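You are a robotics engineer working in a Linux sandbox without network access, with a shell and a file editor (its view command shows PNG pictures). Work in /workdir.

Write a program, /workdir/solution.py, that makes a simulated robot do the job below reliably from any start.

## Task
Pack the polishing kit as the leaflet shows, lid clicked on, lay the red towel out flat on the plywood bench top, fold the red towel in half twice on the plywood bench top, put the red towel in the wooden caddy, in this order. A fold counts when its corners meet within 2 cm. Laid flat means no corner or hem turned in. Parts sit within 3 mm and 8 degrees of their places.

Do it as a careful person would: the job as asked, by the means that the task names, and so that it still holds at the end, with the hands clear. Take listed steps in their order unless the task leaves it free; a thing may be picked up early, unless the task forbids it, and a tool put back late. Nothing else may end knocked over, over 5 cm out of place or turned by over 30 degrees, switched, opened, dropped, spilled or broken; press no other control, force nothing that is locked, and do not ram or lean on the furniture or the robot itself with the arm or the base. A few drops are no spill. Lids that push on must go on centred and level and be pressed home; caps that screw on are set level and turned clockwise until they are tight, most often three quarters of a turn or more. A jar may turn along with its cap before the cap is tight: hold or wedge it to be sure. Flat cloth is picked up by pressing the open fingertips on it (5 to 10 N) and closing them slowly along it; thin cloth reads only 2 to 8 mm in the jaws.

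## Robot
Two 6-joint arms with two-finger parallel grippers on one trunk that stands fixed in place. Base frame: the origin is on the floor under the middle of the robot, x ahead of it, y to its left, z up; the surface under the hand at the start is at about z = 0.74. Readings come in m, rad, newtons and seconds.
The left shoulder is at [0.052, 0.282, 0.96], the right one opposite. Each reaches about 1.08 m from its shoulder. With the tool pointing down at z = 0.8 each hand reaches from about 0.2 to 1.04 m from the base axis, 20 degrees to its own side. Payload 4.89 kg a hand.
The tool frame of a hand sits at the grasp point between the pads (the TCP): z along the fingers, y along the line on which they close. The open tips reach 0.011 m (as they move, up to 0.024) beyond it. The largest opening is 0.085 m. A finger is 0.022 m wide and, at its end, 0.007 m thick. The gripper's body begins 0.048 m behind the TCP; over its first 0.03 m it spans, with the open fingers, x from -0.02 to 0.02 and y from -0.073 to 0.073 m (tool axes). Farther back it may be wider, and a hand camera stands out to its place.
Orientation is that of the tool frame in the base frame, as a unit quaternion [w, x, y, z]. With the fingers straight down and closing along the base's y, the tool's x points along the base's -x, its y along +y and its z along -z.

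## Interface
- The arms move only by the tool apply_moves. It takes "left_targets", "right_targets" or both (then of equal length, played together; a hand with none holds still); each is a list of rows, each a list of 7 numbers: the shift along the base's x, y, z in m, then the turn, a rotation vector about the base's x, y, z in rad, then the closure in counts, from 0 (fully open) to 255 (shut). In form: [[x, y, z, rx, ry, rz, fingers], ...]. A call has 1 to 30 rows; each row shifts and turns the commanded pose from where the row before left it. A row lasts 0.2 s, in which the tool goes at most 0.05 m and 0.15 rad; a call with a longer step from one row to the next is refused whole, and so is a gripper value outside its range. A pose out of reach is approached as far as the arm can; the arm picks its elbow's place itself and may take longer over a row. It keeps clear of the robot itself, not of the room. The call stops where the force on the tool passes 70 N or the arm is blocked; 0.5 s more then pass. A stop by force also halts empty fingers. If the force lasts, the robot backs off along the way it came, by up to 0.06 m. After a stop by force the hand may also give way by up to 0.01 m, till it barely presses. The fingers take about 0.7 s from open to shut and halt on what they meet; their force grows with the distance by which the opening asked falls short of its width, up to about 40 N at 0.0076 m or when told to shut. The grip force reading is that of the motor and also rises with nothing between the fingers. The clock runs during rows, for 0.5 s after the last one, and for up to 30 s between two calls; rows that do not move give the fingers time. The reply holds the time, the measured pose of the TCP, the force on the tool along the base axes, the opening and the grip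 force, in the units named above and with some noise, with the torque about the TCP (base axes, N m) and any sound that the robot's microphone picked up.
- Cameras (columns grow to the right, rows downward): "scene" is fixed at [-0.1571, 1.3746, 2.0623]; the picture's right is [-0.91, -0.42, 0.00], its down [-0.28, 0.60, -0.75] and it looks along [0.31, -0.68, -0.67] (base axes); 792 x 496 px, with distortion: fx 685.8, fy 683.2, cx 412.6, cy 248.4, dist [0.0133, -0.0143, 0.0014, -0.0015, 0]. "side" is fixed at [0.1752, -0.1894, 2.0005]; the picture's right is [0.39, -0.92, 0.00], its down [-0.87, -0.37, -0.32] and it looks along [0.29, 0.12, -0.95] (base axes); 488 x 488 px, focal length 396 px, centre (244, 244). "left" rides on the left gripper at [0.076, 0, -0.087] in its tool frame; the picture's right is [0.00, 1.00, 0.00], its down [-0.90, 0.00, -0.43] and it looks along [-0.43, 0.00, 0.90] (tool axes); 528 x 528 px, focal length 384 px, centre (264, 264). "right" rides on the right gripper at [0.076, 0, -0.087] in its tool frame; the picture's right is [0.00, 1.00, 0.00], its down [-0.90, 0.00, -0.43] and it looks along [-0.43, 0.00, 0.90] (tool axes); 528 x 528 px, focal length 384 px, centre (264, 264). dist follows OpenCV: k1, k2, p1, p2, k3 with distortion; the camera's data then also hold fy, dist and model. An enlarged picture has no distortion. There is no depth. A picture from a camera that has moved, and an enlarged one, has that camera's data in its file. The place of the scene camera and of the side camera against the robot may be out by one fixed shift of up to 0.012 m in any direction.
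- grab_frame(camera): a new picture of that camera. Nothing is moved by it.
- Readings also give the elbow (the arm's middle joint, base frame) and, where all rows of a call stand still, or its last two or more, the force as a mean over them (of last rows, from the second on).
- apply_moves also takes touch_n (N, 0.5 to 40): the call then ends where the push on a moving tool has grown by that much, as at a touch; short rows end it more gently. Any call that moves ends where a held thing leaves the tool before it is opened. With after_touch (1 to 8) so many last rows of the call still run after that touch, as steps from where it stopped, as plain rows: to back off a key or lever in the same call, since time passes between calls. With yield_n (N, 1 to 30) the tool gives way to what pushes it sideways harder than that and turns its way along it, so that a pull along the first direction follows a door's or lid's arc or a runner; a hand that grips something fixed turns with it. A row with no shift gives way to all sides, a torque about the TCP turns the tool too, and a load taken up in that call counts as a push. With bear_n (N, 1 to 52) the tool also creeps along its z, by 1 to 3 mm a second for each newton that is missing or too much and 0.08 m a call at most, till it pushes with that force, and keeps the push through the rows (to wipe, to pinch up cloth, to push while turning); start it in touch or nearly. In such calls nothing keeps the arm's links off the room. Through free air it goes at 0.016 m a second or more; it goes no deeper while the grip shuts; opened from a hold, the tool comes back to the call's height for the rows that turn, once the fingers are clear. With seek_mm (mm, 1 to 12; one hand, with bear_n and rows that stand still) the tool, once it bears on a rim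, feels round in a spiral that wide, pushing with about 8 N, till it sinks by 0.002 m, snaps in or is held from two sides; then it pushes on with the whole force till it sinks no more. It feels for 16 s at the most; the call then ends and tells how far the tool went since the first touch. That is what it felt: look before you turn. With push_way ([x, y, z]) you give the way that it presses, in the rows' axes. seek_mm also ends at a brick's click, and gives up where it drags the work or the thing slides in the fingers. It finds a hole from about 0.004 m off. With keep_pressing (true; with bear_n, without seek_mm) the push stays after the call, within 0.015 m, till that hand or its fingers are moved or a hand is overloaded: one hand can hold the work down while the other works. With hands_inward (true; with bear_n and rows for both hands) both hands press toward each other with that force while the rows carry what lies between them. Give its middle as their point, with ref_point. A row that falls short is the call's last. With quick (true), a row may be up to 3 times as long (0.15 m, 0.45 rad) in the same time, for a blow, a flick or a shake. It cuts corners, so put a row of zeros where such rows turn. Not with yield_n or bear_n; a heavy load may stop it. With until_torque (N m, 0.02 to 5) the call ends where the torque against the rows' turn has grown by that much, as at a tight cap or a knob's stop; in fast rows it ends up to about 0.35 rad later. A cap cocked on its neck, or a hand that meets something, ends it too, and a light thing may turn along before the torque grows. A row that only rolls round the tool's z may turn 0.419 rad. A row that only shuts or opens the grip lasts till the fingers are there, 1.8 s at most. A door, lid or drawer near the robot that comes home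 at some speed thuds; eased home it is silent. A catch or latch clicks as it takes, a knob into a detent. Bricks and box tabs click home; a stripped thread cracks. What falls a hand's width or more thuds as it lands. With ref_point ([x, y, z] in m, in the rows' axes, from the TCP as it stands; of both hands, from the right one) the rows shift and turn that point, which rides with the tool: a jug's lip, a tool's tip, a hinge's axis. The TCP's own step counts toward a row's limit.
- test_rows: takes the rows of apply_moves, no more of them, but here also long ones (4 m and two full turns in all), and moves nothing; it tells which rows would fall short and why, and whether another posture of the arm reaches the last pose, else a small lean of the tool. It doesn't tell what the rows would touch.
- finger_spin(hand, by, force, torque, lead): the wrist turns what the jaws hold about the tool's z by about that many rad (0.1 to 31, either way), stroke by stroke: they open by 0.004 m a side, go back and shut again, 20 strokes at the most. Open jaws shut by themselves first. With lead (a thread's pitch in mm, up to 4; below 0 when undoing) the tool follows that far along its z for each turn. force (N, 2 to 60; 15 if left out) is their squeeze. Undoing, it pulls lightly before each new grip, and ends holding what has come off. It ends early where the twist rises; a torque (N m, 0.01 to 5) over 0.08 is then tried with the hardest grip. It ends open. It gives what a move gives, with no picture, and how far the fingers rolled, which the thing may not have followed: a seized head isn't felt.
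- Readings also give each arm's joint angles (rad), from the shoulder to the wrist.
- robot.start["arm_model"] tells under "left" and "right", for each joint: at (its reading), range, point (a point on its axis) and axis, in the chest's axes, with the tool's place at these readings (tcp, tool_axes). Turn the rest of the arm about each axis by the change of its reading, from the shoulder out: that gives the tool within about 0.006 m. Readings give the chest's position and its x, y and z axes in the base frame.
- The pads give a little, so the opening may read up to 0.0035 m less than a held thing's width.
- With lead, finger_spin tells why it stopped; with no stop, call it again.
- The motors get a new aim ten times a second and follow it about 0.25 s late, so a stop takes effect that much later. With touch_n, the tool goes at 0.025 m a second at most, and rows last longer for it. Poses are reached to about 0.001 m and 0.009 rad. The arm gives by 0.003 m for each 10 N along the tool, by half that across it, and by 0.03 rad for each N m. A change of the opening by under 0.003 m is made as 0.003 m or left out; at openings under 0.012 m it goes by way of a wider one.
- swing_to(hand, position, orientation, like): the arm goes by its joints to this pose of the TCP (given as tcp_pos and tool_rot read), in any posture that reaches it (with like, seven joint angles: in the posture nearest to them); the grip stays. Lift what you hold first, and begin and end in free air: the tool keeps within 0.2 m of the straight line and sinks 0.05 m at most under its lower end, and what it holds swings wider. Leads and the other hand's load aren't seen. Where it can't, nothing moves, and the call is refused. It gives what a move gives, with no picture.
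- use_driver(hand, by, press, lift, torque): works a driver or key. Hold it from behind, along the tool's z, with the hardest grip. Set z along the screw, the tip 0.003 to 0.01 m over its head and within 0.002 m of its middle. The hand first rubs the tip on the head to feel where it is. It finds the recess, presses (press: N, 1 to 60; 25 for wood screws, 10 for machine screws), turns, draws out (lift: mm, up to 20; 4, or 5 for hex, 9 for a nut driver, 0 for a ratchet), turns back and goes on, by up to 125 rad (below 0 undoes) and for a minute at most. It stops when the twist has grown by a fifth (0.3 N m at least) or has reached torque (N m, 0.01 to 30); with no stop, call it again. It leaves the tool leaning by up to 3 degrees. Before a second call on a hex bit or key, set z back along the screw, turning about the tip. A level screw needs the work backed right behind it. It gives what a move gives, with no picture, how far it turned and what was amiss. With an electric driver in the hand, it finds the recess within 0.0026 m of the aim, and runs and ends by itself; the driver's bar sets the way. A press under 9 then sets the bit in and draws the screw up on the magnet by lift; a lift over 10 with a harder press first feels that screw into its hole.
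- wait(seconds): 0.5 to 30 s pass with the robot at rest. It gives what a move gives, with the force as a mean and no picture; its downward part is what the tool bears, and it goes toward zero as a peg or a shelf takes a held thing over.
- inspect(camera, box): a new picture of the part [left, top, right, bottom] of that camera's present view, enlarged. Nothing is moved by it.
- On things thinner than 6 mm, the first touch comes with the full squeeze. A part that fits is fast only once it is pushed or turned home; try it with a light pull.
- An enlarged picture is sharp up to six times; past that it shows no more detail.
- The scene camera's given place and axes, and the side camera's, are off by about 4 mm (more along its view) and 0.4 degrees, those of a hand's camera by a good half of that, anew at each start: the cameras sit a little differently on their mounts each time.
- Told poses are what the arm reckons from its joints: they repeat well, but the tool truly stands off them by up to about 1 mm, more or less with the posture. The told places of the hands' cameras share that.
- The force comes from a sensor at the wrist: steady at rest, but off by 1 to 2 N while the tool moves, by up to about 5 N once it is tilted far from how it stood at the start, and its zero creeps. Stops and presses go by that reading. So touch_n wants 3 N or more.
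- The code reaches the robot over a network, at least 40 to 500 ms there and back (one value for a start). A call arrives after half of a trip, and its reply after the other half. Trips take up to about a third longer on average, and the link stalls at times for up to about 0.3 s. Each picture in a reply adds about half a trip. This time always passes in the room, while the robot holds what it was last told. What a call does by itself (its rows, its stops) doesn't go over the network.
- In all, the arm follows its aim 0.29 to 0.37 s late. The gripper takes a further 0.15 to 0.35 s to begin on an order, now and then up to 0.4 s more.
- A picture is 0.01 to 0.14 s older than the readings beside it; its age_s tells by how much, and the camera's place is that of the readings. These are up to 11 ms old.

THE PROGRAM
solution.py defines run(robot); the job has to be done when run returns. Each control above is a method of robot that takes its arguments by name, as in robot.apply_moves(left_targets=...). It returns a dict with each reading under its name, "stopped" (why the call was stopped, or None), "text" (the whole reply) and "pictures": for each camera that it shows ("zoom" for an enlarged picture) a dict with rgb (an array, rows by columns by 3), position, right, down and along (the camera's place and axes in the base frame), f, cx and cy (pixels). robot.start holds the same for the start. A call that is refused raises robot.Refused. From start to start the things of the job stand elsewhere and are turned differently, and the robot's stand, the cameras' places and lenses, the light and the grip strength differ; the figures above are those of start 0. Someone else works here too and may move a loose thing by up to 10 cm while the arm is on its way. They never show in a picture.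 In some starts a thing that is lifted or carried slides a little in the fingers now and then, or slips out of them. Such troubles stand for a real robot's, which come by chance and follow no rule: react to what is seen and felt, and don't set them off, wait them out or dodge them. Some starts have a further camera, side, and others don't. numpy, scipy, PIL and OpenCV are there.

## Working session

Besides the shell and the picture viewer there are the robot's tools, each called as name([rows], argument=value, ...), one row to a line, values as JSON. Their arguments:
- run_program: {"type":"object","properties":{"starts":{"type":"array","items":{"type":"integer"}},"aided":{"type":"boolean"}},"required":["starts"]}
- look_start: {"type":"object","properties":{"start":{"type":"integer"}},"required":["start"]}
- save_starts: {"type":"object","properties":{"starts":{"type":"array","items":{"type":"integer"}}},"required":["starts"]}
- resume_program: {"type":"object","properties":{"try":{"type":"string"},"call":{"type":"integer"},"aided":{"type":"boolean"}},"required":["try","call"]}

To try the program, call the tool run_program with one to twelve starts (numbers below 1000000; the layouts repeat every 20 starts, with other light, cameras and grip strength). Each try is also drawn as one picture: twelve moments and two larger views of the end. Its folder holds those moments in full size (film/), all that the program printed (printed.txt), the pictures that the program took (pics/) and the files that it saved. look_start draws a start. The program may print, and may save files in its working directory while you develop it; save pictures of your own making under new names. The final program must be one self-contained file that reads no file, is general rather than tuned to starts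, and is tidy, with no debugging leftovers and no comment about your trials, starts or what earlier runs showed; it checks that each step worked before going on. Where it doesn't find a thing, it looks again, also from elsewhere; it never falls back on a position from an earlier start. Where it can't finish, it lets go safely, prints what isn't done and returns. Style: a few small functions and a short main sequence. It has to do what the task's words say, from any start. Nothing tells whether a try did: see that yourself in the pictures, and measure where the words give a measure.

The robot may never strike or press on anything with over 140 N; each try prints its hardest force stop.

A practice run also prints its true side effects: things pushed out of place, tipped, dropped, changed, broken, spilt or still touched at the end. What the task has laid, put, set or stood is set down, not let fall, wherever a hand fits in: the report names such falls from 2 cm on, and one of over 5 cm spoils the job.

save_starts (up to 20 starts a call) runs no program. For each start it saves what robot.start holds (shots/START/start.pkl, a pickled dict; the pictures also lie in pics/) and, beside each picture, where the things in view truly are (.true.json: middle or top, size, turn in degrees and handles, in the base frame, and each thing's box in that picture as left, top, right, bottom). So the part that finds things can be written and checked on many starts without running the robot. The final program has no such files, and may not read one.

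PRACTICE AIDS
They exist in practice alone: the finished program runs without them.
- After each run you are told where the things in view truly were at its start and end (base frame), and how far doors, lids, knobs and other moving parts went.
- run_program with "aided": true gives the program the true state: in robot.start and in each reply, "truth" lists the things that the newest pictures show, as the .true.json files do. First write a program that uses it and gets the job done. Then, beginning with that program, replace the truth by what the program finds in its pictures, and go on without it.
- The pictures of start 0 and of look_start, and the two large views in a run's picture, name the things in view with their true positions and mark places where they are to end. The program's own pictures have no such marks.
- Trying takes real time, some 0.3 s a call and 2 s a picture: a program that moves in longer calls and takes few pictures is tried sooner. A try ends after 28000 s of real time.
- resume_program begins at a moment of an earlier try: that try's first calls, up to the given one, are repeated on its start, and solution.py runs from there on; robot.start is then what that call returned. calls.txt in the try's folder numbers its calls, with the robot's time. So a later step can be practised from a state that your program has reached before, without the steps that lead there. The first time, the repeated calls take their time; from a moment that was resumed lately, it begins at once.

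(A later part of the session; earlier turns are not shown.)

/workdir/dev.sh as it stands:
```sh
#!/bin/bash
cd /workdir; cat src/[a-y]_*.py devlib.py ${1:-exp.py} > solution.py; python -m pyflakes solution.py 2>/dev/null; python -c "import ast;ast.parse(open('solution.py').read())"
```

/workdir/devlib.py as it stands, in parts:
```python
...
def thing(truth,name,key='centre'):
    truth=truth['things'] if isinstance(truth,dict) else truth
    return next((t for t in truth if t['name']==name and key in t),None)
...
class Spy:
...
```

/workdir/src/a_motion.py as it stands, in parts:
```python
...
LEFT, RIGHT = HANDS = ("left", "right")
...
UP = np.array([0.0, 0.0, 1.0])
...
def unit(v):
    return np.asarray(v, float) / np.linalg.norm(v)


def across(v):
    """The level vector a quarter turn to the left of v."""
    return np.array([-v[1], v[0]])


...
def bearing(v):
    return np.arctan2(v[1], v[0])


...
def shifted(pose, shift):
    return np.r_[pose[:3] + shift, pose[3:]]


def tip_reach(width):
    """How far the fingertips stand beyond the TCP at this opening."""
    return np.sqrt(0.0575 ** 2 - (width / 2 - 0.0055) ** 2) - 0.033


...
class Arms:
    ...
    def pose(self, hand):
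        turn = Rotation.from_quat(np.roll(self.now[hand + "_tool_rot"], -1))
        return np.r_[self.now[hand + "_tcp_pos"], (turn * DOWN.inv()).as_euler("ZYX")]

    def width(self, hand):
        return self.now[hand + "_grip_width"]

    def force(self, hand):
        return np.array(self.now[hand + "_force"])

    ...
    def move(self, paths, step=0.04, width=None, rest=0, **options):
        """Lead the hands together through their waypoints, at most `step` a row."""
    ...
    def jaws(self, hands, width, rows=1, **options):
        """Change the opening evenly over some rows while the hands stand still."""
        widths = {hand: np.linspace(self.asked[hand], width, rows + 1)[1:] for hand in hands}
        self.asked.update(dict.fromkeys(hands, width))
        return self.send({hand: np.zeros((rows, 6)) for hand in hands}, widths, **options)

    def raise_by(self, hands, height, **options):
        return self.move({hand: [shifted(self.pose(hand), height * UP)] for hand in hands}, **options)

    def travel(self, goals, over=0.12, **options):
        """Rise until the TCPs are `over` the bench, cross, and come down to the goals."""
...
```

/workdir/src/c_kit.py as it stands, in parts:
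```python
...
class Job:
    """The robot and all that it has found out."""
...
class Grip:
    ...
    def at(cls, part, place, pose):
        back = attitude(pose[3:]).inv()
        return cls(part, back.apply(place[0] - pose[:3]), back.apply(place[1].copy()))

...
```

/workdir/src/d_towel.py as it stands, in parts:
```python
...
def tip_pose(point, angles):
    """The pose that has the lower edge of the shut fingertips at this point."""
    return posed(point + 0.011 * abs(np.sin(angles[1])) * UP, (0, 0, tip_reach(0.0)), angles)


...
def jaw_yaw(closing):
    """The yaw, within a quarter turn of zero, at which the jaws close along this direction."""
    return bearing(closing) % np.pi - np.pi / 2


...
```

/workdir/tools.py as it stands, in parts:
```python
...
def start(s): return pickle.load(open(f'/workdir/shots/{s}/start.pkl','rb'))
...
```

resume_program(try="013_start7", call=133, aided=true)

```text
start 7: the program ran to its end; ended at 393 s after 52 calls; force stops 0; side effects: none; picture: runs/016_start7/film.png
truly, at the start (base frame, m): wooden caddy middle [0.691, -0.268, 0.755], turned -91.0 degrees; wax tin middle [0.771, -0.011, 0.755], turned 172.0 degrees; round waxing brush middle [0.864, -0.079, 0.776], turned -67.0 degrees; phial of polish middle [0.599, -0.038, 0.776], turned 176.0 degrees; carnauba stick middle [0.666, -0.061, 0.765], turned 42.0 degrees; tin lid middle [0.766, -0.098, 0.745], turned 88.0 degrees; red towel middle [0.695, 0.205, 0.744], its own corners [[0.652, 0.18, 0.742], [0.539, 0.035, 0.741], [0.698, 0.247, 0.742], [0.861, 0.366, 0.741]], 68% lying open; plywood bench top top [0.84, 0.015, 0.74], turned -90.0 degrees; wooden caddy top [0.655, -0.268, 0.745], turned -91.0 degrees
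truly, at the end (base frame, m): wooden caddy middle [0.69, -0.267, 0.755], turned -91.0 degrees; wax tin middle [0.804, -0.192, 0.767], turned 138.0 degrees; round waxing brush middle [0.802, -0.255, 0.788], turned -147.0 degrees; phial of polish middle [0.801, -0.31, 0.788], turned 95.0 degrees; carnauba stick middle [0.801, -0.358, 0.777], turned -39.0 degrees; tin lid middle [0.804, -0.192, 0.78], turned 20.0 degrees; red towel middle [0.691, 0.067, 0.754], its own corners [[0.771, 0.009, 0.749], [0.604, 0.103, 0.741], [0.733, -0.03, 0.741], [0.696, 0.024, 0.741]], 24% lying open; plywood bench top top [0.84, 0.015, 0.74], turned -90.0 degrees; wooden caddy top [0.653, -0.267, 0.745], turned -91.0 degrees; leaflet middle [1.058, -0.077, 0.873], turned -92.0 degrees
#6 TW start open 0.680 top 25 01,12,23,30,02,13: 183 264 201 279 81 461 box 437 x 216 fill 0.730 area 0.651
#6 L 7 [np.float64(1.62), np.float64(1.62), np.float64(2.16), np.float64(2.23)]
#6 plan 0.087 (np.float64(0.018), [0.8, -0.0]) (np.float64(0.018), [0.8, -0.0])
#10 pinch (0.0012, np.float64(6.1), np.float64(0.0012)) (0.0, np.float64(5.3), np.float64(0.0014))
#16 TW tent open 0.570 top 28 01,12,23,30,02,13: 187 266 135 212 79 399 box 375 x 210 fill 0.741 area 0.551
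#16 [np.float64(1.48), np.float64(1.91), np.float64(2.53), np.float64(2.28)]
#16 plan 0.048 (np.float64(0.017), [-0.11, -0.2]) (np.float64(0.011), [-0.11, -0.6])
#20 pinch (0.0, np.float64(6.2), np.float64(0.0013)) (0.002, np.float64(6.3), np.float64(0.001))
#21 ! apply_moves stopped in row 4 (left hand): the held thing left the tool; the commanded pose is now the measured one []
#21 miss 0.434 stopped in row 4 (left hand): the held thing left the tool; the commanded pose is now the measured one
#30 TW laid open 0.440 top 44 01,12,23,30,02,13: 230 294 132 243 111 387 box 342 x 212 fill 0.601 area 0.412
#30 plan 0.084 (np.float64(0.017), [-1.6, -0.0]) (np.float64(0.017), [1.55, -0.0])
#34 pinch (0.0, np.float64(6.6), np.float64(-0.0005)) (0.0044, np.float64(6.9), np.float64(0.0024))
#41 TW fold1 open 0.280 top 45 01,12,23,30,02,13: 42 24 127 164 64 146 box 258 x 150 fill 0.711 area 0.260
       [[0, 0, 1], [-7, 42, 14], [3, 64, 30], [122, 111, 1]]
#41 plan 0.079 (np.float64(0.018), [-1.03, -0.0]) (np.float64(0.011), [2.11, -0.3])
#45 pinch (0.0065, np.float64(6.0), np.float64(0.0092)) (0.0088, np.float64(5.9), np.float64(0.0016))
#52 TW fold2 open 0.240 top 50 01,12,23,30,02,13: 191 185 65 76 54 121 box 199 x 159 fill 0.772 area 0.231
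       [[0, 0, 9], [-167, 94, 1], [-38, -39, 1], [-75, 15, 1]]
```

View /workdir/runs/015_start1/film.png

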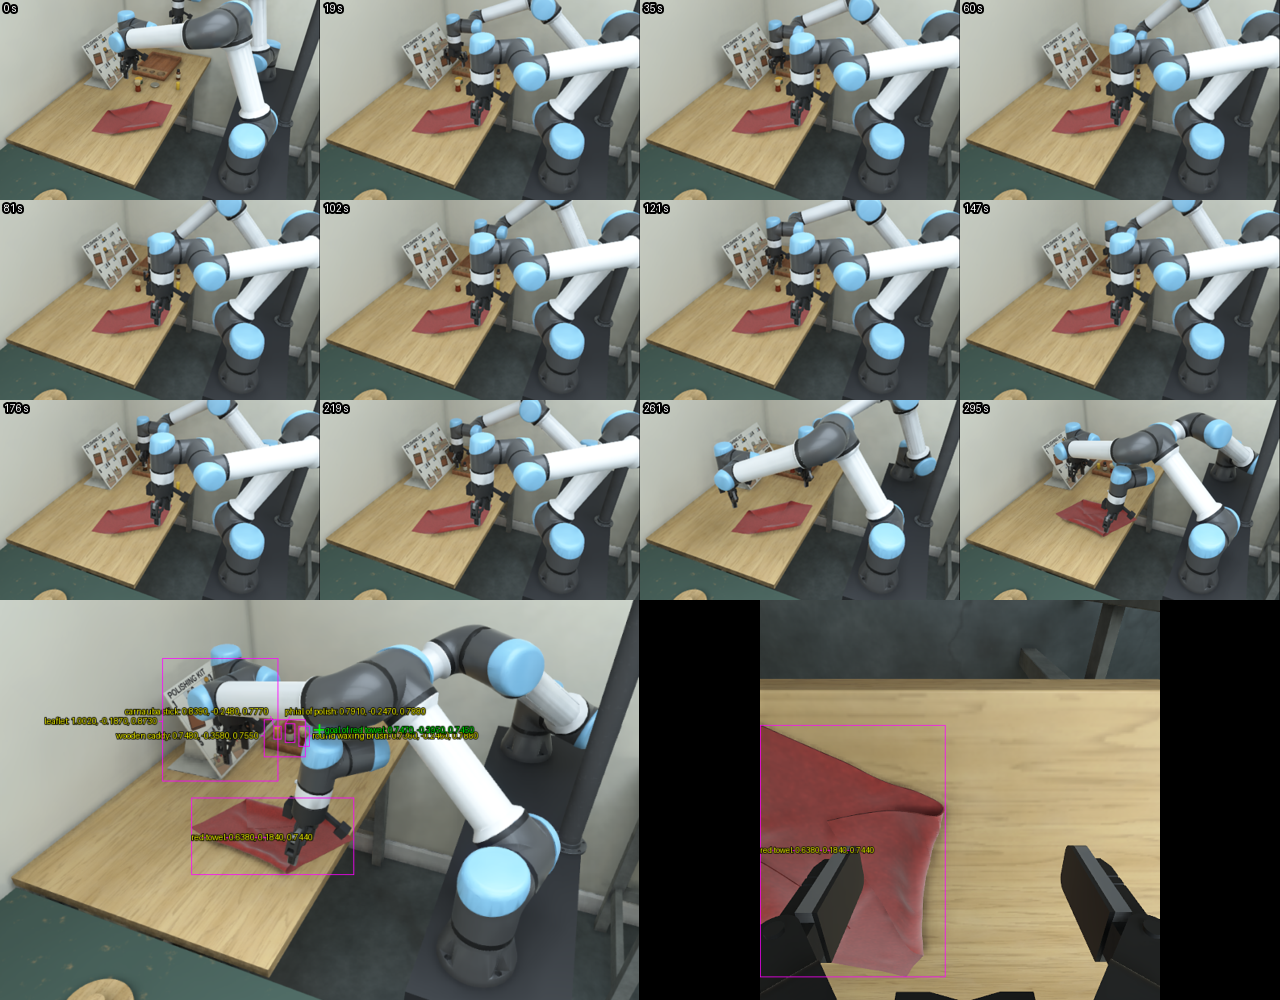

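```bash
cd /workdir && sed -n 117,150p runs/015_start1/calls.txt; sed -n 1,16p runs/007_start1/calls.txt; ls runs/015_start1/pics
```

```text
117 229.9 s apply_moves
118 230.3 s grab_frame
119 232.8 s apply_moves
120 233.2 s grab_frame
121 235.8 s apply_moves
122 236.1 s grab_frame
123 240.9 s apply_moves
124 241.2 s grab_frame
125 246.3 s apply_moves
126 247.8 s apply_moves
127 250.0 s apply_moves
128 258.7 s apply_moves
129 261.0 s apply_moves
130 263.4 s apply_moves
131 265.5 s apply_moves
132 267.2 s apply_moves
133 271.1 s apply_moves
134 271.5 s grab_frame
135 277.7 s apply_moves
136 279.2 s apply_moves
137 281.3 s apply_moves
138 285.7 s apply_moves
139 287.2 s apply_moves
140 288.9 s apply_moves
141 289.2 s grab_frame
142 290.8 s apply_moves
143 291.1 s grab_frame
144 292.5 s apply_moves
145 292.9 s grab_frame
146 294.4 s apply_moves
147 294.7 s grab_frame
1 3.2 s apply_moves
2 5.0 s apply_moves
3 6.7 s apply_moves
4 16.0 s apply_moves
5 19.8 s apply_moves
6 22.1 s apply_moves
7 23.4 s apply_moves
8 24.9 s apply_moves
9 27.9 s apply_moves
10 30.8 s apply_moves
11 31.1 s grab_frame
12 35.8 s apply_moves
13 38.3 s apply_moves
14 40.1 s apply_moves
15 58.8 s apply_moves
16 61.5 s apply_moves
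148_right.json
148_right.png
151_right.json
151_right.png
153_right.json
153_right.png
155_left.json
155_left.png
167_left.json
167_left.png
175_left.json
175_left.png
177_left.json
177_left.png
180_left.json
180_left.png
182_left.json
182_left.png
```

```bash
cd /workdir && cat > exp.py <<'E'
def run(robot):
    job=Job(Spy(robot)); arms=job.arms
    c=np.array(thing(robot.start['truth'],'red towel')['own_corners'])[:,:2]
    d=unit(c[3]-c[1]); yaw=jaw_yaw(across(d))
    V=[(0.008,True,7,6,6),(0.004,False,8,4,6),(0.004,True,8,4,6),(0.008,False,8,6,6),(0.004,False,7,4,6),(0.008,True,7,12,6),(0.004,True,7,6,9),(0.004,False,3,6,9)]
    rng=np.random.default_rng(int(c[0,0]*1000)); 
    for k in rng.permutation(len(V)):
        h,pw,rows,r0,f=V[k]; o=dict(push_way=[0,0,-1]) if pw else {}
        P={LEFT:tip_pose(at(c[3]-0.038*d),(yaw,0,0)),RIGHT:tip_pose(at(c[1]+0.038*d),(yaw,0,0))}
        arms.travel({x:shifted(p,0.04*UP) for x,p in P.items()},0.06 if Spy.n else 0.15,width=0.03,rest=1)
        arms.move({x:[shifted(p,h*UP)] for x,p in P.items()},step=0.02)
        arms.jaws(HANDS,0.03,rows=r0,bear_n=f,**o); a=[(round(arms.force(x)[2],1).item(),round(1000*(arms.pose(x)[2]-P[x][2]),1).item()) for x in HANDS]
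        t=arms.now['time']; arms.jaws(HANDS,0.0,rows=rows,bear_n=f,**o)
        print(V[k],a,'->',[(arms.width(x),round(arms.force(x)[2],1).item(),round(1000*(arms.pose(x)[2]-P[x][2]),1).item()) for x in HANDS],round(arms.now['time']-t,1))
        if k<2: print('   ',[l[:300] for l in arms.now['text'].split('\n') if not l.startswith(('left','right','chest','time'))])
        arms.jaws(HANDS,0.03,rows=4); arms.raise_by(HANDS,0.03,step=0.015)
E
./dev.sh
```

```text
(no output)
```

run_program(starts=[1,7,11,16], aided=true)

```text
start 1: the program ran to its end; ended at 145 s after 48 calls; force stops 0; side effects: none; picture: runs/017_start1/film.png
truly, at the start (base frame, m): wooden caddy middle [0.749, -0.358, 0.755], turned -2.0 degrees; wax tin middle [0.777, -0.127, 0.755], turned -88.0 degrees; round waxing brush middle [0.739, -0.043, 0.776], turned 24.0 degrees; phial of polish middle [0.561, -0.261, 0.776], turned -47.0 degrees; carnauba stick middle [0.521, -0.15, 0.765], turned 50.0 degrees; tin lid middle [0.668, -0.132, 0.745], turned -139.0 degrees; red towel middle [0.634, 0.195, 0.744], its own corners [[0.594, 0.167, 0.742], [0.493, 0.013, 0.741], [0.634, 0.237, 0.742], [0.787, 0.369, 0.741]], 68% lying open; plywood bench top top [0.79, -0.035, 0.74], turned -90.0 degrees; wooden caddy top [0.748, -0.395, 0.745], turned -2.0 degrees
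truly, at the end (base frame, m): wooden caddy middle [0.749, -0.358, 0.755], turned -2.0 degrees; wax tin middle [0.777, -0.127, 0.755], turned -88.0 degrees; round waxing brush middle [0.739, -0.043, 0.776], turned 24.0 degrees; phial of polish middle [0.561, -0.261, 0.776], turned -47.0 degrees; carnauba stick middle [0.521, -0.15, 0.765], turned 50.0 degrees; tin lid middle [0.668, -0.132, 0.745], turned -139.0 degrees; red towel middle [0.64, 0.196, 0.744], its own corners [[0.601, 0.169, 0.742], [0.5, 0.012, 0.741], [0.639, 0.238, 0.742], [0.789, 0.374, 0.741]], 66% lying open; plywood bench top top [0.79, -0.035, 0.74], turned -90.0 degrees; wooden caddy top [0.748, -0.395, 0.745], turned -2.0 degrees; pressure plate middle [0.69, 0.775, 0.756], turned 90.0 degrees
(0.004, False, 3, 6, 9) [(9.1, 0.8), (9.1, 0.8)] -> [(0.0, 7.8, 1.2), (0.0, 8.9, 1.3)] 7.3
(0.008, True, 7, 12, 6) [(6.8, 0.9), (5.0, 1.0)] -> [(0.0, 4.5, 1.3), (0.0, 5.6, 1.5)] 8.3
(0.004, True, 7, 6, 9) [(8.3, 0.9), (9.2, 0.9)] -> [(0.0, 9.5, 1.2), (0.0, 10.6, 1.1)] 5.2
(0.004, False, 8, 4, 6) [(6.4, 0.8), (6.8, 1.1)] -> [(0.0007, 5.9, 1.3), (0.0, 6.5, 1.6)] 9.7
    []
(0.008, True, 7, 6, 6) [(7.1, 0.9), (6.9, 1.1)] -> [(0.0007, 6.2, 1.4), (0.0, 5.2, 1.5)] 5.3
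    []
(0.004, True, 8, 4, 6) [(8.0, 0.9), (7.9, 1.0)] -> [(0.0007, 6.6, 1.5), (0.0, 6.8, 1.4)] 9.1
(0.004, False, 7, 4, 6) [(7.7, 0.7), (10.1, 1.1)] -> [(0.0018, 6.7, 1.3), (0.0018, 5.7, 1.4)] 8.4
(0.008, False, 8, 6, 6) [(6.7, 0.8), (7.6, 0.8)] -> [(0.001, 6.1, 1.2), (0.0, 6.0, 1.3)] 7.8

start 7: the program ran to its end; ended at 134 s after 48 calls; force stops 0; side effects: none; picture: runs/017_start7/film.png
truly, at the start (base frame, m): wooden caddy middle [0.691, -0.268, 0.755], turned -91.0 degrees; wax tin middle [0.771, -0.011, 0.755], turned 172.0 degrees; round waxing brush middle [0.864, -0.079, 0.776], turned -67.0 degrees; phial of polish middle [0.599, -0.038, 0.776], turned 176.0 degrees; carnauba stick middle [0.666, -0.061, 0.765], turned 42.0 degrees; tin lid middle [0.766, -0.098, 0.745], turned 88.0 degrees; red towel middle [0.695, 0.205, 0.744], its own corners [[0.652, 0.18, 0.742], [0.539, 0.035, 0.741], [0.698, 0.247, 0.742], [0.861, 0.366, 0.741]], 68% lying open; plywood bench top top [0.84, 0.015, 0.74], turned -90.0 degrees; wooden caddy top [0.655, -0.268, 0.745], turned -91.0 degrees
truly, at the end (base frame, m): wooden caddy middle [0.691, -0.268, 0.755], turned -91.0 degrees; wax tin middle [0.771, -0.011, 0.755], turned 172.0 degrees; round waxing brush middle [0.864, -0.079, 0.776], turned -67.0 degrees; phial of polish middle [0.599, -0.038, 0.776], turned 176.0 degrees; carnauba stick middle [0.666, -0.061, 0.765], turned 42.0 degrees; tin lid middle [0.766, -0.098, 0.745], turned 88.0 degrees; red towel middle [0.702, 0.208, 0.744], its own corners [[0.661, 0.185, 0.742], [0.545, 0.036, 0.741], [0.705, 0.249, 0.742], [0.869, 0.37, 0.741]], 64% lying open; plywood bench top top [0.84, 0.015, 0.74], turned -90.0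 degrees; wooden caddy top [0.655, -0.268, 0.745], turned -91.0 degrees
(0.004, False, 8, 4, 6) [(7.4, 0.6), (6.7, 1.0)] -> [(0.0, 5.1, 1.1), (0.0, 5.6, 1.4)] 9.2
    []
(0.008, True, 7, 12, 6) [(6.3, 0.8), (6.3, 0.9)] -> [(0.0, 6.1, 1.2), (0.0015, 5.7, 1.8)] 8.4
(0.004, False, 7, 4, 6) [(5.6, 0.9), (6.5, 1.2)] -> [(0.0, 7.3, 1.2), (0.0, 5.1, 1.6)] 4.3
(0.008, True, 7, 6, 6) [(6.0, 0.5), (8.2, 0.7)] -> [(0.0015, 5.8, 1.1), (0.0, 7.0, 1.5)] 7.7
    []
(0.004, True, 7, 6, 9) [(9.8, 0.5), (10.0, 0.8)] -> [(0.0024, 9.0, 1.1), (0.0, 9.4, 1.3)] 8.3
(0.004, True, 8, 4, 6) [(7.2, 0.6), (7.2, 1.1)] -> [(0.0015, 5.6, 1.3), (0.0015, 5.8, 1.6)] 2.7
(0.008, False, 8, 6, 6) [(7.4, 0.7), (7.5, 1.1)] -> [(0.002, 6.1, 1.4), (0.002, 6.9, 1.7)] 7.3
(0.004, False, 3, 6, 9) [(9.3, 0.6), (9.1, 0.9)] -> [(0.002, 8.7, 1.1), (0.002, 8.8, 1.5)] 7.1

start 11: the program ran to its end; ended at 141 s after 48 calls; force stops 0; side effects: none; picture: runs/017_start11/film.png
truly, at the start (base frame, m): wooden caddy middle [0.684, -0.364, 0.755], turned -31.0 degrees; wax tin middle [0.761, -0.022, 0.755], turned -90.0 degrees; round waxing brush middle [0.59, -0.049, 0.776], turned 129.0 degrees; phial of polish middle [0.5, -0.086, 0.776], turned -31.0 degrees; carnauba stick middle [0.521, -0.033, 0.765], turned -73.0 degrees; tin lid middle [0.789, -0.106, 0.745], turned 138.0 degrees; red towel middle [0.668, 0.24, 0.744], its own corners [[0.622, 0.222, 0.742], [0.485, 0.099, 0.741], [0.678, 0.28, 0.742], [0.858, 0.37, 0.741]], 68% lying open; plywood bench top top [0.79, 0.015, 0.74], turned -90.0 degrees; wooden caddy top [0.665, -0.395, 0.745], turned -31.0 degrees
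truly, at the end (base frame, m): wooden caddy middle [0.684, -0.364, 0.755], turned -31.0 degrees; wax tin middle [0.761, -0.022, 0.755], turned -90.0 degrees; round waxing brush middle [0.59, -0.049, 0.776], turned 129.0 degrees; phial of polish middle [0.5, -0.086, 0.776], turned -31.0 degrees; carnauba stick middle [0.521, -0.033, 0.765], turned -73.0 degrees; tin lid middle [0.789, -0.106, 0.745], turned 138.0 degrees; red towel middle [0.672, 0.241, 0.744], its own corners [[0.628, 0.223, 0.742], [0.492, 0.093, 0.741], [0.681, 0.281, 0.742], [0.856, 0.381, 0.741]], 65% lying open; plywood bench top top [0.79, 0.015, 0.74], turned -90.0 degrees; wooden caddy top [0.665, -0.395, 0.745], turned -31.0 degrees
(0.008, False, 8, 6, 6) [(7.1, 0.3), (8.5, 1.3)] -> [(0.0, 4.7, 0.7), (0.0, 5.6, 1.8)] 4.7
(0.004, False, 7, 4, 6) [(6.9, 0.3), (6.0, 1.2)] -> [(0.0, 5.4, 0.8), (0.0, 5.3, 1.6)] 4.9
(0.004, True, 8, 4, 6) [(8.0, 0.1), (8.7, 1.3)] -> [(0.0008, 6.0, 1.0), (0.0, 5.9, 1.8)] 8.9
(0.004, True, 7, 6, 9) [(9.6, 0.2), (9.0, 1.2)] -> [(0.0008, 9.1, 0.7), (0.0, 8.6, 1.6)] 4.4
(0.008, True, 7, 12, 6) [(5.7, 0.3), (6.3, 1.7)] -> [(0.0017, 6.9, 0.9), (0.0, 6.2, 2.1)] 10.1
(0.004, False, 3, 6, 9) [(9.3, 0.2), (8.6, 1.2)] -> [(0.0021, 8.5, 0.8), (0.0, 10.4, 1.8)] 7.3
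(0.008, True, 7, 6, 6) [(7.8, 0.3), (7.3, 1.3)] -> [(0.0013, 5.5, 0.8), (0.0013, 5.4, 1.9)] 4.7
    []
(0.004, False, 8, 4, 6) [(7.0, 0.3), (7.0, 1.1)] -> [(0.0017, 5.3, 0.8), (0.0013, 5.8, 2.0)] 4.1
    []

start 16: the program ran to its end; ended at 140 s after 48 calls; force stops 0; side effects: none; picture: runs/017_start16/film.png
truly, at the start (base frame, m): wooden caddy middle [0.583, -0.327, 0.755], turned -122.0 degrees; wax tin middle [0.688, -0.065, 0.755], turned -87.0 degrees; round waxing brush middle [0.526, -0.062, 0.776], turned 159.0 degrees; phial of polish middle [0.644, 0.078, 0.776], turned 157.0 degrees; carnauba stick middle [0.375, -0.044, 0.765], turned -132.0 degrees; tin lid middle [0.604, -0.084, 0.745], turned 119.0 degrees; red towel middle [0.553, 0.244, 0.744], its own corners [[0.521, 0.206, 0.742], [0.461, 0.032, 0.741], [0.542, 0.284, 0.742], [0.657, 0.45, 0.741]], 68% lying open; plywood bench top top [0.69, 0.015, 0.74], turned -90.0 degrees; wooden caddy top [0.551, -0.307, 0.745], turned -122.0 degrees; leaflet middle [0.898, -0.193, 0.873], turned -92.0 degrees
truly, at the end (base frame, m): wooden caddy middle [0.583, -0.327, 0.755], turned -122.0 degrees; wax tin middle [0.688, -0.065, 0.755], turned -87.0 degrees; round waxing brush middle [0.526, -0.062, 0.776], turned 159.0 degrees; phial of polish middle [0.644, 0.078, 0.776], turned 157.0 degrees; carnauba stick middle [0.375, -0.044, 0.765], turned -132.0 degrees; tin lid middle [0.604, -0.084, 0.745], turned 119.0 degrees; red towel middle [0.557, 0.246, 0.744], its own corners [[0.526, 0.212, 0.742], [0.464, 0.034, 0.741], [0.547, 0.287, 0.742], [0.663, 0.454, 0.741]], 65% lying open; plywood bench top top [0.69, 0.015, 0.74], turned -90.0 degrees; wooden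 caddy top [0.551, -0.307, 0.745], turned -122.0 degrees; pressure plate middle [0.59, 0.825, 0.756], turned 90.0 degrees
(0.004, True, 8, 4, 6) [(6.9, 0.9), (4.8, 0.8)] -> [(0.0, 7.6, 1.3), (0.0, 4.8, 1.1)] 5.3
(0.004, False, 8, 4, 6) [(1.4, 1.0), (8.3, 0.4)] -> [(0.0, 4.9, 1.2), (0.0, 5.1, 0.8)] 5.4
    []
(0.004, False, 7, 4, 6) [(7.2, 1.0), (5.6, 0.9)] -> [(0.0, 7.4, 1.5), (0.0, 5.6, 1.3)] 7.5
(0.004, True, 7, 6, 9) [(7.6, 0.6), (9.6, 0.7)] -> [(0.0012, 9.7, 1.1), (0.0, 8.9, 1.2)] 7.7
(0.004, False, 3, 6, 9) [(7.8, 0.5), (9.6, 0.6)] -> [(0.0016, 9.8, 1.3), (0.0, 9.5, 1.0)] 7.6
(0.008, False, 8, 6, 6) [(2.3, 0.9), (0.5, 3.0)] -> [(0.0016, 7.1, 1.2), (0.0, 6.7, 1.1)] 8.1
(0.008, True, 7, 12, 6) [(5.2, 0.9), (5.5, 0.6)] -> [(0.0016, 5.2, 1.3), (0.0, 7.7, 0.9)] 4.7
(0.008, True, 7, 6, 6) [(6.2, 0.6), (2.0, 0.7)] -> [(0.0012, 5.0, 1.1), (0.0, 5.3, 0.9)] 4.7
    []
```

```bash
cd /workdir && cat > exp.py <<'E'
def run(robot):
    job=Job(Spy(robot)); arms=job.arms
    c=np.array(thing(robot.start['truth'],'red towel')['own_corners'])[:,:2]
    d=unit(c[3]-c[1]); L=int(np.argmin(abs(np.array([50,46,36,65])-np.degrees(bearing(d)))))
    V=list(product((0,1),(0.04,0.05,0.065),(0.036,0.041,0.046,0.051,0.056,0.061)))
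    V=[V[i] for i in np.random.default_rng(1).permutation(36)][L::4]
    for along,w,inset in V:
        yaw=jaw_yaw(d if along else across(d))
        P={LEFT:tip_pose(at(c[3]-inset*d),(yaw,0,0)),RIGHT:tip_pose(at(c[1]+inset*d),(yaw,0,0))}
        arms.travel({x:shifted(p,0.04*UP) for x,p in P.items()},0.06 if Spy.n else 0.15,width=w,rest=1)
        arms.move({x:[shifted(p,(0.005+tip_reach(w)-tip_reach(0))*UP)] for x,p in P.items()},step=0.02)
        arms.jaws(HANDS,w,rows=5,bear_n=7)
        arms.jaws(HANDS,0.0,rows=int(w/0.005),bear_n=7); a=[arms.width(x) for x in HANDS]
        arms.raise_by(HANDS,0.03,step=0.015); b=[arms.width(x) for x in HANDS]
        arms.raise_by(HANDS,-0.029,step=0.015)
        arms.jaws(HANDS,w,rows=4); arms.raise_by(HANDS,0.04,step=0.015)
        t=thing(job.robot.grab_frame(camera='right')['truth'],'red towel'); C=np.array(t['own_corners']); c=C[:,:2]; d=unit(c[3]-c[1])
        print('along' if along else 'across',w,inset,a,b,'diag %.3f'%np.linalg.norm(c[3]-c[1]),C[[3,1],2])
E
./dev.sh
```

```text
(no output)
```

run_program(starts=[1,7,11,16], aided=true)

```text
start 1: the program ran to its end; ended at 212 s after 81 calls; force stops 0; side effects: none; picture: runs/018_start1/film.png
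truly, at the start (base frame, m): wooden caddy middle [0.749, -0.358, 0.755], turned -2.0 degrees; wax tin middle [0.777, -0.127, 0.755], turned -88.0 degrees; round waxing brush middle [0.739, -0.043, 0.776], turned 24.0 degrees; phial of polish middle [0.561, -0.261, 0.776], turned -47.0 degrees; carnauba stick middle [0.521, -0.15, 0.765], turned 50.0 degrees; tin lid middle [0.668, -0.132, 0.745], turned -139.0 degrees; red towel middle [0.634, 0.195, 0.744], its own corners [[0.594, 0.167, 0.742], [0.493, 0.013, 0.741], [0.634, 0.237, 0.742], [0.787, 0.369, 0.741]], 68% lying open; plywood bench top top [0.79, -0.035, 0.74], turned -90.0 degrees; wooden caddy top [0.748, -0.395, 0.745], turned -2.0 degrees
truly, at the end (base frame, m): wooden caddy middle [0.749, -0.358, 0.755], turned -2.0 degrees; wax tin middle [0.777, -0.127, 0.755], turned -88.0 degrees; round waxing brush middle [0.739, -0.043, 0.776], turned 24.0 degrees; phial of polish middle [0.561, -0.261, 0.776], turned -47.0 degrees; carnauba stick middle [0.521, -0.15, 0.765], turned 50.0 degrees; tin lid middle [0.668, -0.132, 0.745], turned -139.0 degrees; red towel middle [0.638, 0.186, 0.748], its own corners [[0.597, 0.16, 0.755], [0.521, 0.01, 0.746], [0.653, 0.212, 0.778], [0.732, 0.324, 0.747]], 51% lying open; plywood bench top top [0.79, -0.035, 0.74], turned -90.0 degrees; wooden caddy top [0.748, -0.395, 0.745], turned -2.0 degrees
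across 0.05 0.036 [0.0021, 0.0021] [0.0018, 0.0021] diag 0.461 [0.741 0.743]
along 0.065 0.061 [0.0032, 0.0024] [0.0021, 0.0024] diag 0.412 [0.741 0.741]
across 0.065 0.051 [0.0073, 0.0032] [0.0073, 0.0032] diag 0.417 [0.741 0.757]
across 0.05 0.061 [0.0028, 0.008] [0.0028, 0.0077] diag 0.405 [0.741 0.763]
along 0.065 0.041 [0.0024, 0.0032] [0.0024, 0.0024] diag 0.382 [0.741 0.742]
along 0.065 0.036 [0.0049, 0.0024] [0.0032, 0.0024] diag 0.362 [0.741 0.746]
along 0.05 0.041 [0.0007, 0.0035] [0.0007, 0.0035] diag 0.343 [0.741 0.746]
across 0.05 0.056 [0.0021, 0.0021] [0.0021, 0.0021] diag 0.358 [0.748 0.746]
across 0.05 0.046 [0.0024, 0.0021] [0.0024, 0.0021] diag 0.378 [0.747 0.746]

start 7: the program ran to its end; ended at 179 s after 81 calls; force stops 0; side effects: none; picture: runs/018_start7/film.png
truly, at the start (base frame, m): wooden caddy middle [0.691, -0.268, 0.755], turned -91.0 degrees; wax tin middle [0.771, -0.011, 0.755], turned 172.0 degrees; round waxing brush middle [0.864, -0.079, 0.776], turned -67.0 degrees; phial of polish middle [0.599, -0.038, 0.776], turned 176.0 degrees; carnauba stick middle [0.666, -0.061, 0.765], turned 42.0 degrees; tin lid middle [0.766, -0.098, 0.745], turned 88.0 degrees; red towel middle [0.695, 0.205, 0.744], its own corners [[0.652, 0.18, 0.742], [0.539, 0.035, 0.741], [0.698, 0.247, 0.742], [0.861, 0.366, 0.741]], 68% lying open; plywood bench top top [0.84, 0.015, 0.74], turned -90.0 degrees; wooden caddy top [0.655, -0.268, 0.745], turned -91.0 degrees
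truly, at the end (base frame, m): wooden caddy middle [0.691, -0.268, 0.755], turned -91.0 degrees; wax tin middle [0.771, -0.011, 0.755], turned 172.0 degrees; round waxing brush middle [0.864, -0.079, 0.776], turned -67.0 degrees; phial of polish middle [0.599, -0.038, 0.776], turned 176.0 degrees; carnauba stick middle [0.666, -0.061, 0.765], turned 42.0 degrees; tin lid middle [0.766, -0.098, 0.745], turned 88.0 degrees; red towel middle [0.709, 0.221, 0.745], its own corners [[0.669, 0.202, 0.742], [0.555, 0.048, 0.741], [0.708, 0.259, 0.742], [0.837, 0.374, 0.747]], 62% lying open; plywood bench top top [0.84, 0.015, 0.74], turned -90.0 degrees; wooden caddy top [0.655, -0.268, 0.745], turned -91.0 degrees
across 0.04 0.036 [0.002, 0.002] [0.002, 0.002] diag 0.464 [0.741 0.746]
across 0.04 0.051 [0.002, 0.002] [0.002, 0.002] diag 0.465 [0.741 0.742]
along 0.04 0.061 [0.0027, 0.0015] [0.0024, 0.0015] diag 0.455 [0.741 0.741]
along 0.05 0.051 [0.0036, 0.002] [0.0027, 0.002] diag 0.446 [0.741 0.741]
along 0.05 0.061 [0.0024, 0.0015] [0.0024, 0.0015] diag 0.423 [0.741 0.741]
across 0.065 0.046 [0.0083, 0.0024] [0.002, 0.0024] diag 0.440 [0.741 0.751]
across 0.04 0.046 [0.0032, 0.002] [0.0032, 0.002] diag 0.445 [0.741 0.747]
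along 0.04 0.041 [0.0024, 0.0027] [0.0024, 0.0027] diag 0.447 [0.744 0.741]
along 0.065 0.046 [0.0024, 0.002] [0.0024, 0.002] diag 0.431 [0.747 0.741]

start 11: the program ran to its end; ended at 222 s after 81 calls; force stops 0; side effects: none; picture: runs/018_start11/film.png
truly, at the start (base frame, m): wooden caddy middle [0.684, -0.364, 0.755], turned -31.0 degrees; wax tin middle [0.761, -0.022, 0.755], turned -90.0 degrees; round waxing brush middle [0.59, -0.049, 0.776], turned 129.0 degrees; phial of polish middle [0.5, -0.086, 0.776], turned -31.0 degrees; carnauba stick middle [0.521, -0.033, 0.765], turned -73.0 degrees; tin lid middle [0.789, -0.106, 0.745], turned 138.0 degrees; red towel middle [0.668, 0.24, 0.744], its own corners [[0.622, 0.222, 0.742], [0.485, 0.099, 0.741], [0.678, 0.28, 0.742], [0.858, 0.37, 0.741]], 68% lying open; plywood bench top top [0.79, 0.015, 0.74], turned -90.0 degrees; wooden caddy top [0.665, -0.395, 0.745], turned -31.0 degrees
truly, at the end (base frame, m): wooden caddy middle [0.684, -0.364, 0.755], turned -31.0 degrees; wax tin middle [0.761, -0.022, 0.755], turned -90.0 degrees; round waxing brush middle [0.59, -0.049, 0.776], turned 129.0 degrees; phial of polish middle [0.5, -0.086, 0.776], turned -31.0 degrees; carnauba stick middle [0.521, -0.033, 0.765], turned -73.0 degrees; tin lid middle [0.789, -0.106, 0.745], turned 138.0 degrees; red towel middle [0.68, 0.24, 0.744], its own corners [[0.632, 0.232, 0.742], [0.513, 0.099, 0.744], [0.692, 0.273, 0.742], [0.859, 0.372, 0.741]], 63% lying open; plywood bench top top [0.79, 0.015, 0.74], turned -90.0 degrees; wooden caddy top [0.665, -0.395, 0.745], turned -31.0 degrees
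across 0.05 0.051 [0.0021, 0.0021] [0.0021, 0.0021] diag 0.463 [0.741 0.741]
along 0.05 0.036 [0.0027, 0.0032] [0.0027, 0.0027] diag 0.442 [0.741 0.741]
across 0.065 0.056 [0.0023, 0.0027] [0.0023, 0.0023] diag 0.444 [0.747 0.762]
along 0.04 0.056 [0.0021, 0.0032] [0.0021, 0.0032] diag 0.439 [0.749 0.744]
along 0.05 0.046 [0.004, 0.0036] [0.0021, 0.0036] diag 0.440 [0.747 0.744]
along 0.04 0.051 [0.0023, 0.0036] [0.0023, 0.0023] diag 0.438 [0.748 0.745]
along 0.05 0.056 [0.0023, 0.0023] [0.0023, 0.0023] diag 0.435 [0.748 0.745]
across 0.04 0.056 [0.0017, 0.0036] [0.0017, 0.0021] diag 0.451 [0.741 0.742]
along 0.04 0.036 [0.0023, 0.0032] [0.0023, 0.0032] diag 0.441 [0.741 0.744]

start 16: the program ran to its end; ended at 232 s after 81 calls; force stops 0; side effects: none; picture: runs/018_start16/film.png
truly, at the start (base frame, m): wooden caddy middle [0.583, -0.327, 0.755], turned -122.0 degrees; wax tin middle [0.688, -0.065, 0.755], turned -87.0 degrees; round waxing brush middle [0.526, -0.062, 0.776], turned 159.0 degrees; phial of polish middle [0.644, 0.078, 0.776], turned 157.0 degrees; carnauba stick middle [0.375, -0.044, 0.765], turned -132.0 degrees; tin lid middle [0.604, -0.084, 0.745], turned 119.0 degrees; red towel middle [0.553, 0.244, 0.744], its own corners [[0.521, 0.206, 0.742], [0.461, 0.032, 0.741], [0.542, 0.284, 0.742], [0.657, 0.45, 0.741]], 68% lying open; plywood bench top top [0.69, 0.015, 0.74], turned -90.0 degrees; wooden caddy top [0.551, -0.307, 0.745], turned -122.0 degrees; leaflet middle [0.898, -0.193, 0.873], turned -92.0 degrees
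truly, at the end (base frame, m): wooden caddy middle [0.583, -0.327, 0.755], turned -122.0 degrees; wax tin middle [0.688, -0.065, 0.755], turned -87.0 degrees; round waxing brush middle [0.526, -0.062, 0.776], turned 159.0 degrees; phial of polish middle [0.644, 0.078, 0.776], turned 157.0 degrees; carnauba stick middle [0.375, -0.044, 0.765], turned -132.0 degrees; tin lid middle [0.604, -0.084, 0.745], turned 119.0 degrees; red towel middle [0.565, 0.24, 0.749], its own corners [[0.54, 0.201, 0.749], [0.51, 0.063, 0.776], [0.567, 0.272, 0.782], [0.601, 0.42, 0.741]], 51% lying open; plywood bench top top [0.69, 0.015, 0.74], turned -90.0 degrees; wooden caddy top [0.551, -0.307, 0.745], turned -122.0 degrees; pressure plate middle [0.59, 0.825, 0.756], turned 90.0 degrees
across 0.05 0.041 [0.002, 0.002] [0.002, 0.002] diag 0.465 [0.741 0.741]
across 0.065 0.061 [0.0032, 0.0027] [0.0027, 0.0027] diag 0.440 [0.764 0.755]
across 0.04 0.041 [0.004, 0.0027] [0.0032, 0.0027] diag 0.452 [0.756 0.755]
along 0.04 0.046 [0.0044, 0.0032] [0.0024, 0.0032] diag 0.439 [0.741 0.741]
along 0.065 0.051 [0.0048, 0.0027] [0.0048, 0.0027] diag 0.409 [0.741 0.743]
along 0.065 0.056 [0.0032, 0.0036] [0.0032, 0.0036] diag 0.399 [0.741 0.747]
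across 0.065 0.036 [0.0048, 0.0044] [0.0032, 0.0044] diag 0.397 [0.764 0.773]
across 0.04 0.061 [0.002, 0.002] [0.002, 0.002] diag 0.410 [0.768 0.75 ]
across 0.065 0.041 [0.004, 0.0052] [0.0036, 0.0044] diag 0.368 [0.741 0.776]
```

```bash
cd /workdir; cat runs/018*/printed.txt | sort
```

```text
across 0.04 0.036 [0.002, 0.002] [0.002, 0.002] diag 0.464 [0.741 0.746]
across 0.04 0.041 [0.004, 0.0027] [0.0032, 0.0027] diag 0.452 [0.756 0.755]
across 0.04 0.046 [0.0032, 0.002] [0.0032, 0.002] diag 0.445 [0.741 0.747]
across 0.04 0.051 [0.002, 0.002] [0.002, 0.002] diag 0.465 [0.741 0.742]
across 0.04 0.056 [0.0017, 0.0036] [0.0017, 0.0021] diag 0.451 [0.741 0.742]
across 0.04 0.061 [0.002, 0.002] [0.002, 0.002] diag 0.410 [0.768 0.75 ]
across 0.05 0.036 [0.0021, 0.0021] [0.0018, 0.0021] diag 0.461 [0.741 0.743]
across 0.05 0.041 [0.002, 0.002] [0.002, 0.002] diag 0.465 [0.741 0.741]
across 0.05 0.046 [0.0024, 0.0021] [0.0024, 0.0021] diag 0.378 [0.747 0.746]
across 0.05 0.051 [0.0021, 0.0021] [0.0021, 0.0021] diag 0.463 [0.741 0.741]
across 0.05 0.056 [0.0021, 0.0021] [0.0021, 0.0021] diag 0.358 [0.748 0.746]
across 0.05 0.061 [0.0028, 0.008] [0.0028, 0.0077] diag 0.405 [0.741 0.763]
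across 0.065 0.036 [0.0048, 0.0044] [0.0032, 0.0044] diag 0.397 [0.764 0.773]
across 0.065 0.041 [0.004, 0.0052] [0.0036, 0.0044] diag 0.368 [0.741 0.776]
across 0.065 0.046 [0.0083, 0.0024] [0.002, 0.0024] diag 0.440 [0.741 0.751]
across 0.065 0.051 [0.0073, 0.0032] [0.0073, 0.0032] diag 0.417 [0.741 0.757]
across 0.065 0.056 [0.0023, 0.0027] [0.0023, 0.0023] diag 0.444 [0.747 0.762]
across 0.065 0.061 [0.0032, 0.0027] [0.0027, 0.0027] diag 0.440 [0.764 0.755]
along 0.04 0.036 [0.0023, 0.0032] [0.0023, 0.0032] diag 0.441 [0.741 0.744]
along 0.04 0.041 [0.0024, 0.0027] [0.0024, 0.0027] diag 0.447 [0.744 0.741]
along 0.04 0.046 [0.0044, 0.0032] [0.0024, 0.0032] diag 0.439 [0.741 0.741]
along 0.04 0.051 [0.0023, 0.0036] [0.0023, 0.0023] diag 0.438 [0.748 0.745]
along 0.04 0.056 [0.0021, 0.0032] [0.0021, 0.0032] diag 0.439 [0.749 0.744]
along 0.04 0.061 [0.0027, 0.0015] [0.0024, 0.0015] diag 0.455 [0.741 0.741]
along 0.05 0.036 [0.0027, 0.0032] [0.0027, 0.0027] diag 0.442 [0.741 0.741]
along 0.05 0.041 [0.0007, 0.0035] [0.0007, 0.0035] diag 0.343 [0.741 0.746]
along 0.05 0.046 [0.004, 0.0036] [0.0021, 0.0036] diag 0.440 [0.747 0.744]
along 0.05 0.051 [0.0036, 0.002] [0.0027, 0.002] diag 0.446 [0.741 0.741]
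along 0.05 0.056 [0.0023, 0.0023] [0.0023, 0.0023] diag 0.435 [0.748 0.745]
along 0.05 0.061 [0.0024, 0.0015] [0.0024, 0.0015] diag 0.423 [0.741 0.741]
along 0.065 0.036 [0.0049, 0.0024] [0.0032, 0.0024] diag 0.362 [0.741 0.746]
along 0.065 0.041 [0.0024, 0.0032] [0.0024, 0.0024] diag 0.382 [0.741 0.742]
along 0.065 0.046 [0.0024, 0.002] [0.0024, 0.002] diag 0.431 [0.747 0.741]
along 0.065 0.051 [0.0048, 0.0027] [0.0048, 0.0027] diag 0.409 [0.741 0.743]
along 0.065 0.056 [0.0032, 0.0036] [0.0032, 0.0036] diag 0.399 [0.741 0.747]
along 0.065 0.061 [0.0032, 0.0024] [0.0021, 0.0024] diag 0.412 [0.741 0.741]
```

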